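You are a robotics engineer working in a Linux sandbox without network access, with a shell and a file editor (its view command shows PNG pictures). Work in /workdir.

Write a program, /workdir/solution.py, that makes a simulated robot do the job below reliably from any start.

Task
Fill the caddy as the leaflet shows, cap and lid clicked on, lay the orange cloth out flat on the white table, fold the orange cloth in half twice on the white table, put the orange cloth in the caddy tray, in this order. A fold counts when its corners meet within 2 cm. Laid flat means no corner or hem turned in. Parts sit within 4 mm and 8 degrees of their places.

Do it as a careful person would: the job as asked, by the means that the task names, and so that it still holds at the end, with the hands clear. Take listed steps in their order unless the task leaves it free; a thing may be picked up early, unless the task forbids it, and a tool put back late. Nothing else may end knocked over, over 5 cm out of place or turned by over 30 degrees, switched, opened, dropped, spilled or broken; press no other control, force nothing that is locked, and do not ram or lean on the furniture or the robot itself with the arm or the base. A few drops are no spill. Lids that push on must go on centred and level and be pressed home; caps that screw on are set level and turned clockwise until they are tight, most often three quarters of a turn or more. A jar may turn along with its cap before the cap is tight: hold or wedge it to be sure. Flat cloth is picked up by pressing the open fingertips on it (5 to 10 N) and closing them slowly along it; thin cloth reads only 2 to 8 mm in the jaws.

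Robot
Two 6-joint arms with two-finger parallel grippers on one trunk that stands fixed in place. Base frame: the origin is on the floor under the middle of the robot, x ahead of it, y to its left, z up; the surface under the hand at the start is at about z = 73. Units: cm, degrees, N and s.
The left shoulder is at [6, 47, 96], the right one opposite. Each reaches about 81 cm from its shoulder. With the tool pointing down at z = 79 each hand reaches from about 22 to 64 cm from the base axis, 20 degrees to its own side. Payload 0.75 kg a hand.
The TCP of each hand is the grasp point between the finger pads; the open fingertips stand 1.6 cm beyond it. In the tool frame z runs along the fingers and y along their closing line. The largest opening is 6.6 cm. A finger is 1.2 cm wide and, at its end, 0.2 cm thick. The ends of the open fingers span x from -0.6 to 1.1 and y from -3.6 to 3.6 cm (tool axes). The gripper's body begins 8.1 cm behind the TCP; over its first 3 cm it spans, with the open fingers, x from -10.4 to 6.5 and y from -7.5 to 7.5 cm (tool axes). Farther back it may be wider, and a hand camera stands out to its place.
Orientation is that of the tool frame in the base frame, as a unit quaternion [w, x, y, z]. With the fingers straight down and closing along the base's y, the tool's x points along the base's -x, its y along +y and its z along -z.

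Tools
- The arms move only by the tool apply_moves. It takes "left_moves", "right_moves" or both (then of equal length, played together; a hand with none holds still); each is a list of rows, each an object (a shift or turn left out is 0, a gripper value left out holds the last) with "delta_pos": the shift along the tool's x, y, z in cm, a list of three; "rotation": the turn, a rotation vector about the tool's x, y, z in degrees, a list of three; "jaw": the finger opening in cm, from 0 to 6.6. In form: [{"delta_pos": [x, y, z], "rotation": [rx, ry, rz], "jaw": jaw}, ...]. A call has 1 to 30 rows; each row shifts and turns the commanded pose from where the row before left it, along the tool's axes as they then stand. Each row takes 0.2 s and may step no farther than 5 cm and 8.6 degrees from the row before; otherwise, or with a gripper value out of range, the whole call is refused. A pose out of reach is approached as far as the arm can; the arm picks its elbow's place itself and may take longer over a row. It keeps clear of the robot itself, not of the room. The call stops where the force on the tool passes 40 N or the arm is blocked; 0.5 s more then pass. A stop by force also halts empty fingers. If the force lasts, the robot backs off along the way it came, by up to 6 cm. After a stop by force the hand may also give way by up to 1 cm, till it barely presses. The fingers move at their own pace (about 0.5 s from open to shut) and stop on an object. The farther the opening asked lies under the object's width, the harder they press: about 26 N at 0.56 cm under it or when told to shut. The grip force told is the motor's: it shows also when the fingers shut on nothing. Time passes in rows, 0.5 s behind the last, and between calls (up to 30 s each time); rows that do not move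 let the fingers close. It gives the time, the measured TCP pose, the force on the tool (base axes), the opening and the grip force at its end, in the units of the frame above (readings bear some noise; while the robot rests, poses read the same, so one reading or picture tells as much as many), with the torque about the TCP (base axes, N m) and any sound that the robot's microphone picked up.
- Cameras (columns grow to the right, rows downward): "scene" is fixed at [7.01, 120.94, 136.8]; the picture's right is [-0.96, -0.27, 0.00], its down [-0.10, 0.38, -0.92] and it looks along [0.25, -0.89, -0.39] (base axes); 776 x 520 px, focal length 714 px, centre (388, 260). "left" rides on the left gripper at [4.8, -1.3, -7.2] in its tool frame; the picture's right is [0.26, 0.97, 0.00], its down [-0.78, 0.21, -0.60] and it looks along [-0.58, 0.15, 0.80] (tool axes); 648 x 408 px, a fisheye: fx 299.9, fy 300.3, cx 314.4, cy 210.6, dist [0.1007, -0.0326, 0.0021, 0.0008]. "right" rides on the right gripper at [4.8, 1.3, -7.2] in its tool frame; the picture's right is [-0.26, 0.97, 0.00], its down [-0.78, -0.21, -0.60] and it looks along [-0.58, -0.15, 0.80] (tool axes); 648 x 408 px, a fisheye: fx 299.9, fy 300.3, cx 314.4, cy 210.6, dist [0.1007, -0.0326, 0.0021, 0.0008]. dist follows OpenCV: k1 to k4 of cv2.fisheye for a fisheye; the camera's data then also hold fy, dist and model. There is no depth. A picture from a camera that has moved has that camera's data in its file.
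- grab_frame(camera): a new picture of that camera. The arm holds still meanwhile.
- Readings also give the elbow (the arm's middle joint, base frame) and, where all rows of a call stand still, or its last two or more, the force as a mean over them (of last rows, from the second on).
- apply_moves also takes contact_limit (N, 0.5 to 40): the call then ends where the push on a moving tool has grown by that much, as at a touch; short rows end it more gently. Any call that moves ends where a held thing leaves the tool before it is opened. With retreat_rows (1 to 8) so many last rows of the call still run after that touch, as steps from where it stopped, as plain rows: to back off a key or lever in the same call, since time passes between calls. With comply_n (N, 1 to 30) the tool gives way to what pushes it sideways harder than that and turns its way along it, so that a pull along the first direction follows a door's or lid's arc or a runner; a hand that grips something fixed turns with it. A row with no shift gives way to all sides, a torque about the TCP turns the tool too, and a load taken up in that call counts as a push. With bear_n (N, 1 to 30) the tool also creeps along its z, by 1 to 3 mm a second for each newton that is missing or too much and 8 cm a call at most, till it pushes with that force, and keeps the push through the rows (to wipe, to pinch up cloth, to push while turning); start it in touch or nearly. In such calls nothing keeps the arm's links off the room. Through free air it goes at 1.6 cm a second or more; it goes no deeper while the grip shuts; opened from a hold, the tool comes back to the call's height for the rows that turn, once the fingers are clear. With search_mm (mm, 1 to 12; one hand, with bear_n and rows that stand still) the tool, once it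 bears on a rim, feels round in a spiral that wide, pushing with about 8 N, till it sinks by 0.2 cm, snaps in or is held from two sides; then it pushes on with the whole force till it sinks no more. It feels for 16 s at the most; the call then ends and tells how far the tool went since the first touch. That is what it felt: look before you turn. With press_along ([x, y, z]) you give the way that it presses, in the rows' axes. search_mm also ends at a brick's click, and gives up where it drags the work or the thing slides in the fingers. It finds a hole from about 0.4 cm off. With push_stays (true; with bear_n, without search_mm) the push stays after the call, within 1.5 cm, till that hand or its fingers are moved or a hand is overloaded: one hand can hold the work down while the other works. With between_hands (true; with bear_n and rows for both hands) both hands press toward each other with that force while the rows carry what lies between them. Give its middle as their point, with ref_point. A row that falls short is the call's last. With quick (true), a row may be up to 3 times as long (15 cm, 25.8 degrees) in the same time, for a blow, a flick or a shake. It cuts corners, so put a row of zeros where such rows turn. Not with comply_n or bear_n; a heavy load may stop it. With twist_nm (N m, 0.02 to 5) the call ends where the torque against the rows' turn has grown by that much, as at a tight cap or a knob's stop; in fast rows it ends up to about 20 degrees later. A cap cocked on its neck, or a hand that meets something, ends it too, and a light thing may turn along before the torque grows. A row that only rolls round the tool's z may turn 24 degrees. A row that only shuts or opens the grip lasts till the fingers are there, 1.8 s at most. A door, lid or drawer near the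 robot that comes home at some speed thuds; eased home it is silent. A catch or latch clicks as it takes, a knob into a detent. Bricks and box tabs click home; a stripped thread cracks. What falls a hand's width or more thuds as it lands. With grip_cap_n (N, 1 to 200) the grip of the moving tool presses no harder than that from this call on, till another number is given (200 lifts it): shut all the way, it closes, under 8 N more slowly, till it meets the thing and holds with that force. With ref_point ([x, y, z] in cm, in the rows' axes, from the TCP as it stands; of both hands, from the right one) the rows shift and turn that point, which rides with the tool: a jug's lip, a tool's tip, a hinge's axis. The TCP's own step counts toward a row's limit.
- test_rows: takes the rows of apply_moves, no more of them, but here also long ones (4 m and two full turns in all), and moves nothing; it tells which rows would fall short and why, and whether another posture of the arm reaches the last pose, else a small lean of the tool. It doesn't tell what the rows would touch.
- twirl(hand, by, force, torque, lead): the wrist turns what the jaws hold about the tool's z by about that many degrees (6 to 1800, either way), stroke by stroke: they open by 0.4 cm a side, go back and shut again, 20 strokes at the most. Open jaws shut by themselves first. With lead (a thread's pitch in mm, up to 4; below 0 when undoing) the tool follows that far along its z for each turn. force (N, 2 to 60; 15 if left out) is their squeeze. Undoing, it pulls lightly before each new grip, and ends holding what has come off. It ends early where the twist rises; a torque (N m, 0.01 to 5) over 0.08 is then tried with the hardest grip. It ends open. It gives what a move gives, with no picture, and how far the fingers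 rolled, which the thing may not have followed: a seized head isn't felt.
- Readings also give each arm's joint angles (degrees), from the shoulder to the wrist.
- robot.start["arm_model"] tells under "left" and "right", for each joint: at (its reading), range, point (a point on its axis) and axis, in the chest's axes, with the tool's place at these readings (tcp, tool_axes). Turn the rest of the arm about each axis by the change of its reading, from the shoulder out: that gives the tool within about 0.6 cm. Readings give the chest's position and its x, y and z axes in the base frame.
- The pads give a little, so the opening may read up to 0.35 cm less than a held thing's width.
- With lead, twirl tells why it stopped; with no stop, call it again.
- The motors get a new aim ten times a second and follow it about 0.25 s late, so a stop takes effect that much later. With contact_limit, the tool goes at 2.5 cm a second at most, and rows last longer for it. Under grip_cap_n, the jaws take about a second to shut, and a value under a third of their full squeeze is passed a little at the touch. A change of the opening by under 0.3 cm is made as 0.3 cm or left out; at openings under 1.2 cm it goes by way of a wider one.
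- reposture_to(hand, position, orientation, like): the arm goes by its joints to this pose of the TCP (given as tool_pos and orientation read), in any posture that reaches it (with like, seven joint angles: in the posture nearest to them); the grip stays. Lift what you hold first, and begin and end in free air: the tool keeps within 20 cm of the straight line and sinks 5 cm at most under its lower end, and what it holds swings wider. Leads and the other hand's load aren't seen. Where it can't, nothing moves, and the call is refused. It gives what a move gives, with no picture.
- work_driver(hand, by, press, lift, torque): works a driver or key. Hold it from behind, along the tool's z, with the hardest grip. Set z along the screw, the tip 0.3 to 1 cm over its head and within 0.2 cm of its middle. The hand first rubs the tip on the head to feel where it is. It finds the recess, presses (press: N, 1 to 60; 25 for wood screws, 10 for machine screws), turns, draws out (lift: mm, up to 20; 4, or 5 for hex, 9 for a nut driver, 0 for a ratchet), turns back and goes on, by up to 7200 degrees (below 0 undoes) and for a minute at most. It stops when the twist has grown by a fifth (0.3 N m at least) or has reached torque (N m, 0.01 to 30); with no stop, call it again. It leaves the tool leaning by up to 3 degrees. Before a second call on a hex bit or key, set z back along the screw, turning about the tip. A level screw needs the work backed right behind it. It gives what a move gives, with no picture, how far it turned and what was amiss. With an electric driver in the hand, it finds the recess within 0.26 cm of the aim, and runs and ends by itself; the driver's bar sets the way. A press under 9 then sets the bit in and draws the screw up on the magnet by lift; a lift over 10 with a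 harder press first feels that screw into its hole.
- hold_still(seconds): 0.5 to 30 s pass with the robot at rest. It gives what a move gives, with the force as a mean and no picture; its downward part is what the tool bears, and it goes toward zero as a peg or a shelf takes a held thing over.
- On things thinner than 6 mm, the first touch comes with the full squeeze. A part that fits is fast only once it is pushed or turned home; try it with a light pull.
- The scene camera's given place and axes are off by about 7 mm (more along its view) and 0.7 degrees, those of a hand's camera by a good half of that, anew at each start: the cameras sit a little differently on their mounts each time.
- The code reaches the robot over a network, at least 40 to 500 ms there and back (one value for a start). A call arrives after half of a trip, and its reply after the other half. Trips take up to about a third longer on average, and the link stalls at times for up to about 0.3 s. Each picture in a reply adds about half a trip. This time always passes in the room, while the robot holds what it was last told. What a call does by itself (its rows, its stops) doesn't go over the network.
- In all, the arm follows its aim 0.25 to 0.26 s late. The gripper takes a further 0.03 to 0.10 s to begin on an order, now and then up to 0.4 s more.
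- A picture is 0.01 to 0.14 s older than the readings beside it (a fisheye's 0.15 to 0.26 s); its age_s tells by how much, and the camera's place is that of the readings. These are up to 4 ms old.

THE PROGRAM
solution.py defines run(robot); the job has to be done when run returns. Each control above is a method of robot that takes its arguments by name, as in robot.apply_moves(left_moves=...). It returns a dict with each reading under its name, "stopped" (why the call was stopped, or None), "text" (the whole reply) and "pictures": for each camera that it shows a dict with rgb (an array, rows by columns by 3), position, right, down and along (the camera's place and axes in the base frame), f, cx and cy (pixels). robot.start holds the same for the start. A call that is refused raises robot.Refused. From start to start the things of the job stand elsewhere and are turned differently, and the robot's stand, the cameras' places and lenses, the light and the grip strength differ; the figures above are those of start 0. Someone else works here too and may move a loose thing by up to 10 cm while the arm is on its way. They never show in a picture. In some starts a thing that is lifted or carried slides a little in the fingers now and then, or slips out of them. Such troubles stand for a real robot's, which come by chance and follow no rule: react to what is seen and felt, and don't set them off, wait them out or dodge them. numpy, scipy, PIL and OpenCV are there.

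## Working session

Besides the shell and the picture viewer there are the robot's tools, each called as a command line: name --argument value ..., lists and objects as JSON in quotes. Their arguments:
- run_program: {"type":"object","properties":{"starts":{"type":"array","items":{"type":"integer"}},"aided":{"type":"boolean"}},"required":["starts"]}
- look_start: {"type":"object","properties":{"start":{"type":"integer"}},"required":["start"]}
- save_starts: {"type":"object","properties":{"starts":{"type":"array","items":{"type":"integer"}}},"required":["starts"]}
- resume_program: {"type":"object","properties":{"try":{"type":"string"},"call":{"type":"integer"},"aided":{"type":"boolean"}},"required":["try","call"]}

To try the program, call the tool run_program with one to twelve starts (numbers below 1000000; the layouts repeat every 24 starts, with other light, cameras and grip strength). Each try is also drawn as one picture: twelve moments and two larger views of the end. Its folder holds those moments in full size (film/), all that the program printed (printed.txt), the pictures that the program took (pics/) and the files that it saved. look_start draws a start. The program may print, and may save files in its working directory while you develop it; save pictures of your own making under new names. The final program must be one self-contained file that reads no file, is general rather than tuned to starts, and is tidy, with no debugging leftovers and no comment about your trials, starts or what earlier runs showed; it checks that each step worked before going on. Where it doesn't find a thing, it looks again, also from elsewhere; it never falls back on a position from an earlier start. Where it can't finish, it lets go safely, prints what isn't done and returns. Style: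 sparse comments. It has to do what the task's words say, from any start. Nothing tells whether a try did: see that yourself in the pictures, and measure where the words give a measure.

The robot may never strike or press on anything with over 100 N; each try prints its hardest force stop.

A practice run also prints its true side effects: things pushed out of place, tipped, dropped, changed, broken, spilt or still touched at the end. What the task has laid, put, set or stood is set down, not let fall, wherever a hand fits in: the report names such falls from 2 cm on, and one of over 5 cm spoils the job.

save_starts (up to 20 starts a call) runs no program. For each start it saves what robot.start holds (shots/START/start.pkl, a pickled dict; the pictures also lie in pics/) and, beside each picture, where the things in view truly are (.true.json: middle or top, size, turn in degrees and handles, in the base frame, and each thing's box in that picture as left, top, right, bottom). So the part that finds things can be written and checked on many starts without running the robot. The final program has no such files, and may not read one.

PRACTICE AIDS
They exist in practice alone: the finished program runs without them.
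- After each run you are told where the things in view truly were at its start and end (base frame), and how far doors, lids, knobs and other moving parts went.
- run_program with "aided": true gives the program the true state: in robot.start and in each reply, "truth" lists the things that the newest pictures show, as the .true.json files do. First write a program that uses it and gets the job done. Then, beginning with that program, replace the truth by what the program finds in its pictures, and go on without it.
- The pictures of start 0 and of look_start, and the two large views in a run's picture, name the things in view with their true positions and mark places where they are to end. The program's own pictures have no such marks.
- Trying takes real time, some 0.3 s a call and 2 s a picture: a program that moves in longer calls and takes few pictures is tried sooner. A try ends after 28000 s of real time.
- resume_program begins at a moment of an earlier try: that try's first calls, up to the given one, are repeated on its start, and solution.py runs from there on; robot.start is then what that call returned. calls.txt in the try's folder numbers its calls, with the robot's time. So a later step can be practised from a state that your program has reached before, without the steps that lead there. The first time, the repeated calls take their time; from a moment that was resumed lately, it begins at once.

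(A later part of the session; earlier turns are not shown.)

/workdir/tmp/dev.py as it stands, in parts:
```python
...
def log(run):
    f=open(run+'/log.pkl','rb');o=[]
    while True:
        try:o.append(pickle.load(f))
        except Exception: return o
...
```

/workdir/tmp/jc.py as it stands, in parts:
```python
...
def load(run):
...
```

```bash
cd /workdir && for r in 029_start16 029_start17 029_start2 030_start4 042_start101 042_start109 054_start118; do echo == $r; grep -A3 LOST runs/$r/notes.txt | cut -c1-150 | head -8; grep -c "FILLED" runs/$r/notes.txt; done; python - <<'E'
import pickle,numpy as np
f=open('/workdir/runs/062_start204/log.pkl','rb')
while 1:
    n,name,kw,rep,t=pickle.load(f)
    if n>40: break
    for x in rep.get('truth') or []:
        if 'tin' in x['name']: print(n,{k:v for k,v in x.items() if k!='box'})
E
python tmp/mr.py 3 0.8 - 062_start204:13,23-36
```

```text
== 029_start16
43   LOST lid [ 49.43 -35.92  88.37]
45   found lid [ 44.63 -37.29  73.01]
47   pick right lid [ 45. -37.  75.  44.   6.   6.] seen [-0.03  0.03  0.52]
        creep [ 0.14 -0.25 -0.11] wanted [ 0.2  4.9  0.2  0.9 -5.1 -0.9] sag [ 0.1 -0.2 -0.1  0.6 -0.1 -0.7]
0
== 029_start17
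52   LOST lid [ 58.2  -25.55  78.92]
54   found lid [ 64.3  -23.5   73.01]
56   pick right lid [ 64. -24.  75.   7.  14.   2.] seen [ 0.34 -0.1   0.02]
        creep [ 0.03 -0.27 -0.12] wanted [-0.2  3.6 -1.  -0.2 -2.3 -0.1] sag [-0.  -0.1 -0.3 -0.2  0.2  0.2]
0
== 029_start2
42   LOST lid [ 60.63 -33.78  88.31]
44   found lid [ 56.48 -26.73  73.01]
46   pick right lid [ 57. -27.  75.   7.   8.   1.] seen [-0.02 -0.05  0.34]
        creep [-0.06 -0.3  -0.6 ] wanted [-0.4  3.9 -0.6  0.3 -3.3 -0.2] sag [-0.  -0.2 -0.2  0.7 -0.2 -0.3]
0
== 030_start4
21   LOST tin [ 46.46 -26.75  81.69]
Traceback (most recent call last):
  File "solution.py", line 1357, in run
    Filling(c).fill()
0
== 042_start101
22   LOST tin [ 57.28 -25.87  79.6 ]
26   found tin [ 27.87 -28.28  73.04]
28   pick right tin [ 28. -28.  77. 130.  -5.   6.] seen [-0.14  0.15 -0.1 ]
     close 0.76 [0.05 0.02 0.2 ] miss [ 0.09  0.04 -0.19]
1
== 042_start109
107   LOST spray [ 58.5  -19.35  86.59]
109   found spray [ 58.   -18.85  73.01]
111   pick right spray [ 58. -19.  79. -47.   5.  -6.] seen [-0.36 -0.32  0.01]
     close 0.80 [-0.17  0.12  0.4 ] miss [-0.32  0.03  0.36]
1
== 054_start118
20   LOST tin [ 34.56 -36.2   89.55]
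22   found tin [ 31.85 -38.84  73.04]
24   pick right tin [ 32. -39.  77. 152.  -7.   4.] seen [-0.29 -0.56 -0.27]
     close 0.79 [-0.13  0.26 -0.34] miss [-0.21  0.22 -0.63]
1
0 {'name': 'putty tin', 'centre': [33.4, -35.0, 74.8], 'size': [4.3, 4.3, 3.7], 'yaw': -95.0, 'tilt': 0, 'foot_top_z': [73.0, 76.7]}
1 {'name': 'putty tin', 'centre': [33.4, -35.0, 74.8], 'size': [4.3, 4.3, 3.7], 'yaw': -95.0, 'tilt': 0, 'foot_top_z': [73.0, 76.7]}
2 {'name': 'putty tin', 'centre': [33.4, -35.0, 74.8], 'size': [4.3, 4.3, 3.7], 'yaw': -95.0, 'tilt': 0, 'foot_top_z': [73.0, 76.7]}
3 {'name': 'putty tin', 'centre': [33.4, -35.0, 74.8], 'size': [4.3, 4.3, 3.7], 'yaw': -95.0, 'tilt': 0, 'foot_top_z': [73.0, 76.7]}
4 {'name': 'putty tin', 'centre': [33.4, -35.0, 74.8], 'size': [4.3, 4.3, 3.7], 'yaw': -95.0, 'tilt': 0, 'foot_top_z': [73.0, 76.7]}
5 {'name': 'putty tin', 'centre': [33.4, -35.0, 74.8], 'size': [4.3, 4.3, 3.7], 'yaw': -95.0, 'tilt': 0, 'foot_top_z': [73.0, 76.7]}
6 {'name': 'putty tin', 'centre': [33.4, -35.0, 74.8], 'size': [4.3, 4.3, 3.7], 'yaw': -95.0, 'tilt': 0, 'foot_top_z': [73.0, 76.7]}
7 {'name': 'putty tin', 'centre': [33.4, -35.0, 74.8], 'size': [4.3, 4.3, 3.7], 'yaw': -95.0, 'tilt': 0, 'foot_top_z': [73.0, 76.7]}
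8 {'name': 'putty tin', 'centre': [33.4, -35.0, 74.8], 'size': [4.3, 4.3, 3.7], 'yaw': -95.0, 'tilt': 0, 'foot_top_z': [73.0, 76.7]}
9 {'name': 'putty tin', 'centre': [33.4, -35.0, 74.8], 'size': [4.3, 4.3, 3.7], 'yaw': -95.0, 'tilt': 0, 'foot_top_z': [73.0, 76.7]}
10 {'name': 'putty tin', 'centre': [33.4, -35.0, 74.8], 'size': [4.3, 4.3, 3.7], 'yaw': -95.0, 'tilt': 0, 'foot_top_z': [73.0, 76.7]}
11 {'name': 'putty tin', 'centre': [33.4, -35.0, 74.8], 'size': [4.3, 4.3, 3.7], 'yaw': -95.0, 'tilt': 0, 'foot_top_z': [73.0, 76.7]}
12 {'name': 'putty tin', 'centre': [33.4, -35.0, 74.8], 'size': [4.3, 4.3, 3.7], 'yaw': -95.0, 'tilt': 0, 'foot_top_z': [73.0, 76.7]}
13 {'name': 'putty tin', 'centre': [33.4, -35.0, 74.8], 'size': [4.3, 4.3, 3.7], 'yaw': -95.0, 'tilt': 0, 'foot_top_z': [73.0, 76.7]}
14 {'name': 'putty tin', 'centre': [33.4, -35.0, 74.8], 'size': [4.3, 4.3, 3.7], 'yaw': -95.0, 'tilt': 0, 'foot_top_z': [73.0, 76.7]}
15 {'name': 'putty tin', 'centre': [33.4, -35.0, 74.8], 'size': [4.3, 4.3, 3.7], 'yaw': -95.0, 'tilt': 0, 'foot_top_z': [73.0, 76.7]}
16 {'name': 'putty tin', 'centre': [33.4, -35.0, 74.8], 'size': [4.3, 4.3, 3.7], 'yaw': -95.0, 'tilt': 0, 'foot_top_z': [73.0, 76.7]}
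17 {'name': 'putty tin', 'centre': [33.4, -35.0, 74.8], 'size': [4.3, 4.3, 3.7], 'yaw': -95.0, 'tilt': 0, 'foot_top_z': [73.0, 76.7]}
18 {'name': 'putty tin', 'centre': [33.4, -35.0, 74.8], 'size': [4.3, 4.3, 3.7], 'yaw': -95.0, 'tilt': 0, 'foot_top_z': [73.0, 76.7]}
19 {'name': 'putty tin', 'centre': [33.6, -34.8, 74.9], 'size': [4.3, 4.3, 3.7], 'yaw': -95.0, 'tilt': 0, 'foot_top_z': [73.0, 76.7]}
20 {'name': 'putty tin', 'centre': [33.6, -34.8, 78.5], 'size': [4.3, 4.3, 3.7], 'yaw': -95.0, 'tilt': 0, 'foot_top_z': [76.6, 80.3]}
21 {'name': 'putty tin', 'centre': [35.6, -35.5, 75.2], 'size': [4.3, 4.3, 3.7], 'yaw': -43.0, 'tilt': 90, 'foot_top_z': [72.4, 78.0]}
22 {'name': 'putty tin', 'centre': [35.6, -35.5, 75.2], 'size': [4.3, 4.3, 3.7], 'yaw': -43.0, 'tilt': 90, 'foot_top_z': [72.4, 78.0]}
23 {'name': 'putty tin', 'centre': [35.6, -35.5, 75.2], 'size': [4.3, 4.3, 3.7], 'yaw': -43.0, 'tilt': 90, 'foot_top_z': [72.4, 78.0]}
24 {'name': 'putty tin', 'centre': [35.6, -35.5, 75.2], 'size': [4.3, 4.3, 3.7], 'yaw': -43.0, 'tilt': 90, 'foot_top_z': [72.4, 78.0]}
25 {'name': 'putty tin', 'centre': [35.6, -35.5, 75.2], 'size': [4.3, 4.3, 3.7], 'yaw': -43.0, 'tilt': 90, 'foot_top_z': [72.4, 78.0]}
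26 {'name': 'putty tin', 'centre': [35.6, -35.5, 75.2], 'size': [4.3, 4.3, 3.7], 'yaw': -43.0, 'tilt': 90, 'foot_top_z': [72.4, 78.0]}
27 {'name': 'putty tin', 'centre': [35.6, -35.5, 75.2], 'size': [4.3, 4.3, 3.7], 'yaw': -43.0, 'tilt': 90, 'foot_top_z': [72.4, 78.0]}
28 {'name': 'putty tin', 'centre': [35.6, -35.5, 75.2], 'size': [4.3, 4.3, 3.7], 'yaw': -43.0, 'tilt': 90, 'foot_top_z': [72.4, 78.0]}
29 {'name': 'putty tin', 'centre': [35.6, -35.5, 75.2], 'size': [4.3, 4.3, 3.7], 'yaw': -43.0, 'tilt': 90, 'foot_top_z': [72.4, 78.0]}
30 {'name': 'putty tin', 'centre': [35.6, -35.5, 75.2], 'size': [4.3, 4.3, 3.7], 'yaw': -43.0, 'tilt': 90, 'foot_top_z': [72.4, 78.0]}
31 {'name': 'putty tin', 'centre': [35.6, -35.5, 75.2], 'size': [4.3, 4.3, 3.7], 'yaw': -43.0, 'tilt': 90, 'foot_top_z': [72.4, 78.0]}
32 {'name': 'putty tin', 'centre': [35.6, -35.5, 75.2], 'size': [4.3, 4.3, 3.7], 'yaw': -43.0, 'tilt': 90, 'foot_top_z': [72.4, 78.0]}
33 {'name': 'putty tin', 'centre': [35.6, -35.5, 75.2], 'size': [4.3, 4.3, 3.7], 'yaw': -43.0, 'tilt': 90, 'foot_top_z': [72.4, 78.0]}
34 {'name': 'putty tin', 'centre': [35.6, -35.5, 75.2], 'size': [4.3, 4.3, 3.7], 'yaw': -43.0, 'tilt': 90, 'foot_top_z': [72.4, 78.0]}
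35 {'name': 'putty tin', 'centre': [35.6, -35.5, 75.2], 'size': [4.3, 4.3, 3.7], 'yaw': -43.0, 'tilt': 90, 'foot_top_z': [72.4, 78.0]}
36 {'name': 'putty tin', 'centre': [35.6, -35.5, 75.2], 'size': [4.3, 4.3, 3.7], 'yaw': -43.0, 'tilt': 90, 'foot_top_z': [72.4, 78.0]}
37 {'name': 'putty tin', 'centre': [35.6, -35.5, 75.2], 'size': [4.3, 4.3, 3.7], 'yaw': -43.0, 'tilt': 90, 'foot_top_z': [72.4, 78.0]}
38 {'name': 'putty tin', 'centre': [35.6, -35.5, 75.2], 'size': [4.3, 4.3, 3.7], 'yaw': -43.0, 'tilt': 90, 'foot_top_z': [72.4, 78.0]}
39 {'name': 'putty tin', 'centre': [35.6, -35.5, 75.2], 'size': [4.3, 4.3, 3.7], 'yaw': -43.0, 'tilt': 90, 'foot_top_z': [72.4, 78.0]}
40 {'name': 'putty tin', 'centre': [35.6, -35.5, 75.2], 'size': [4.3, 4.3, 3.7], 'yaw': -43.0, 'tilt': 90, 'foot_top_z': [72.4, 78.0]}
```

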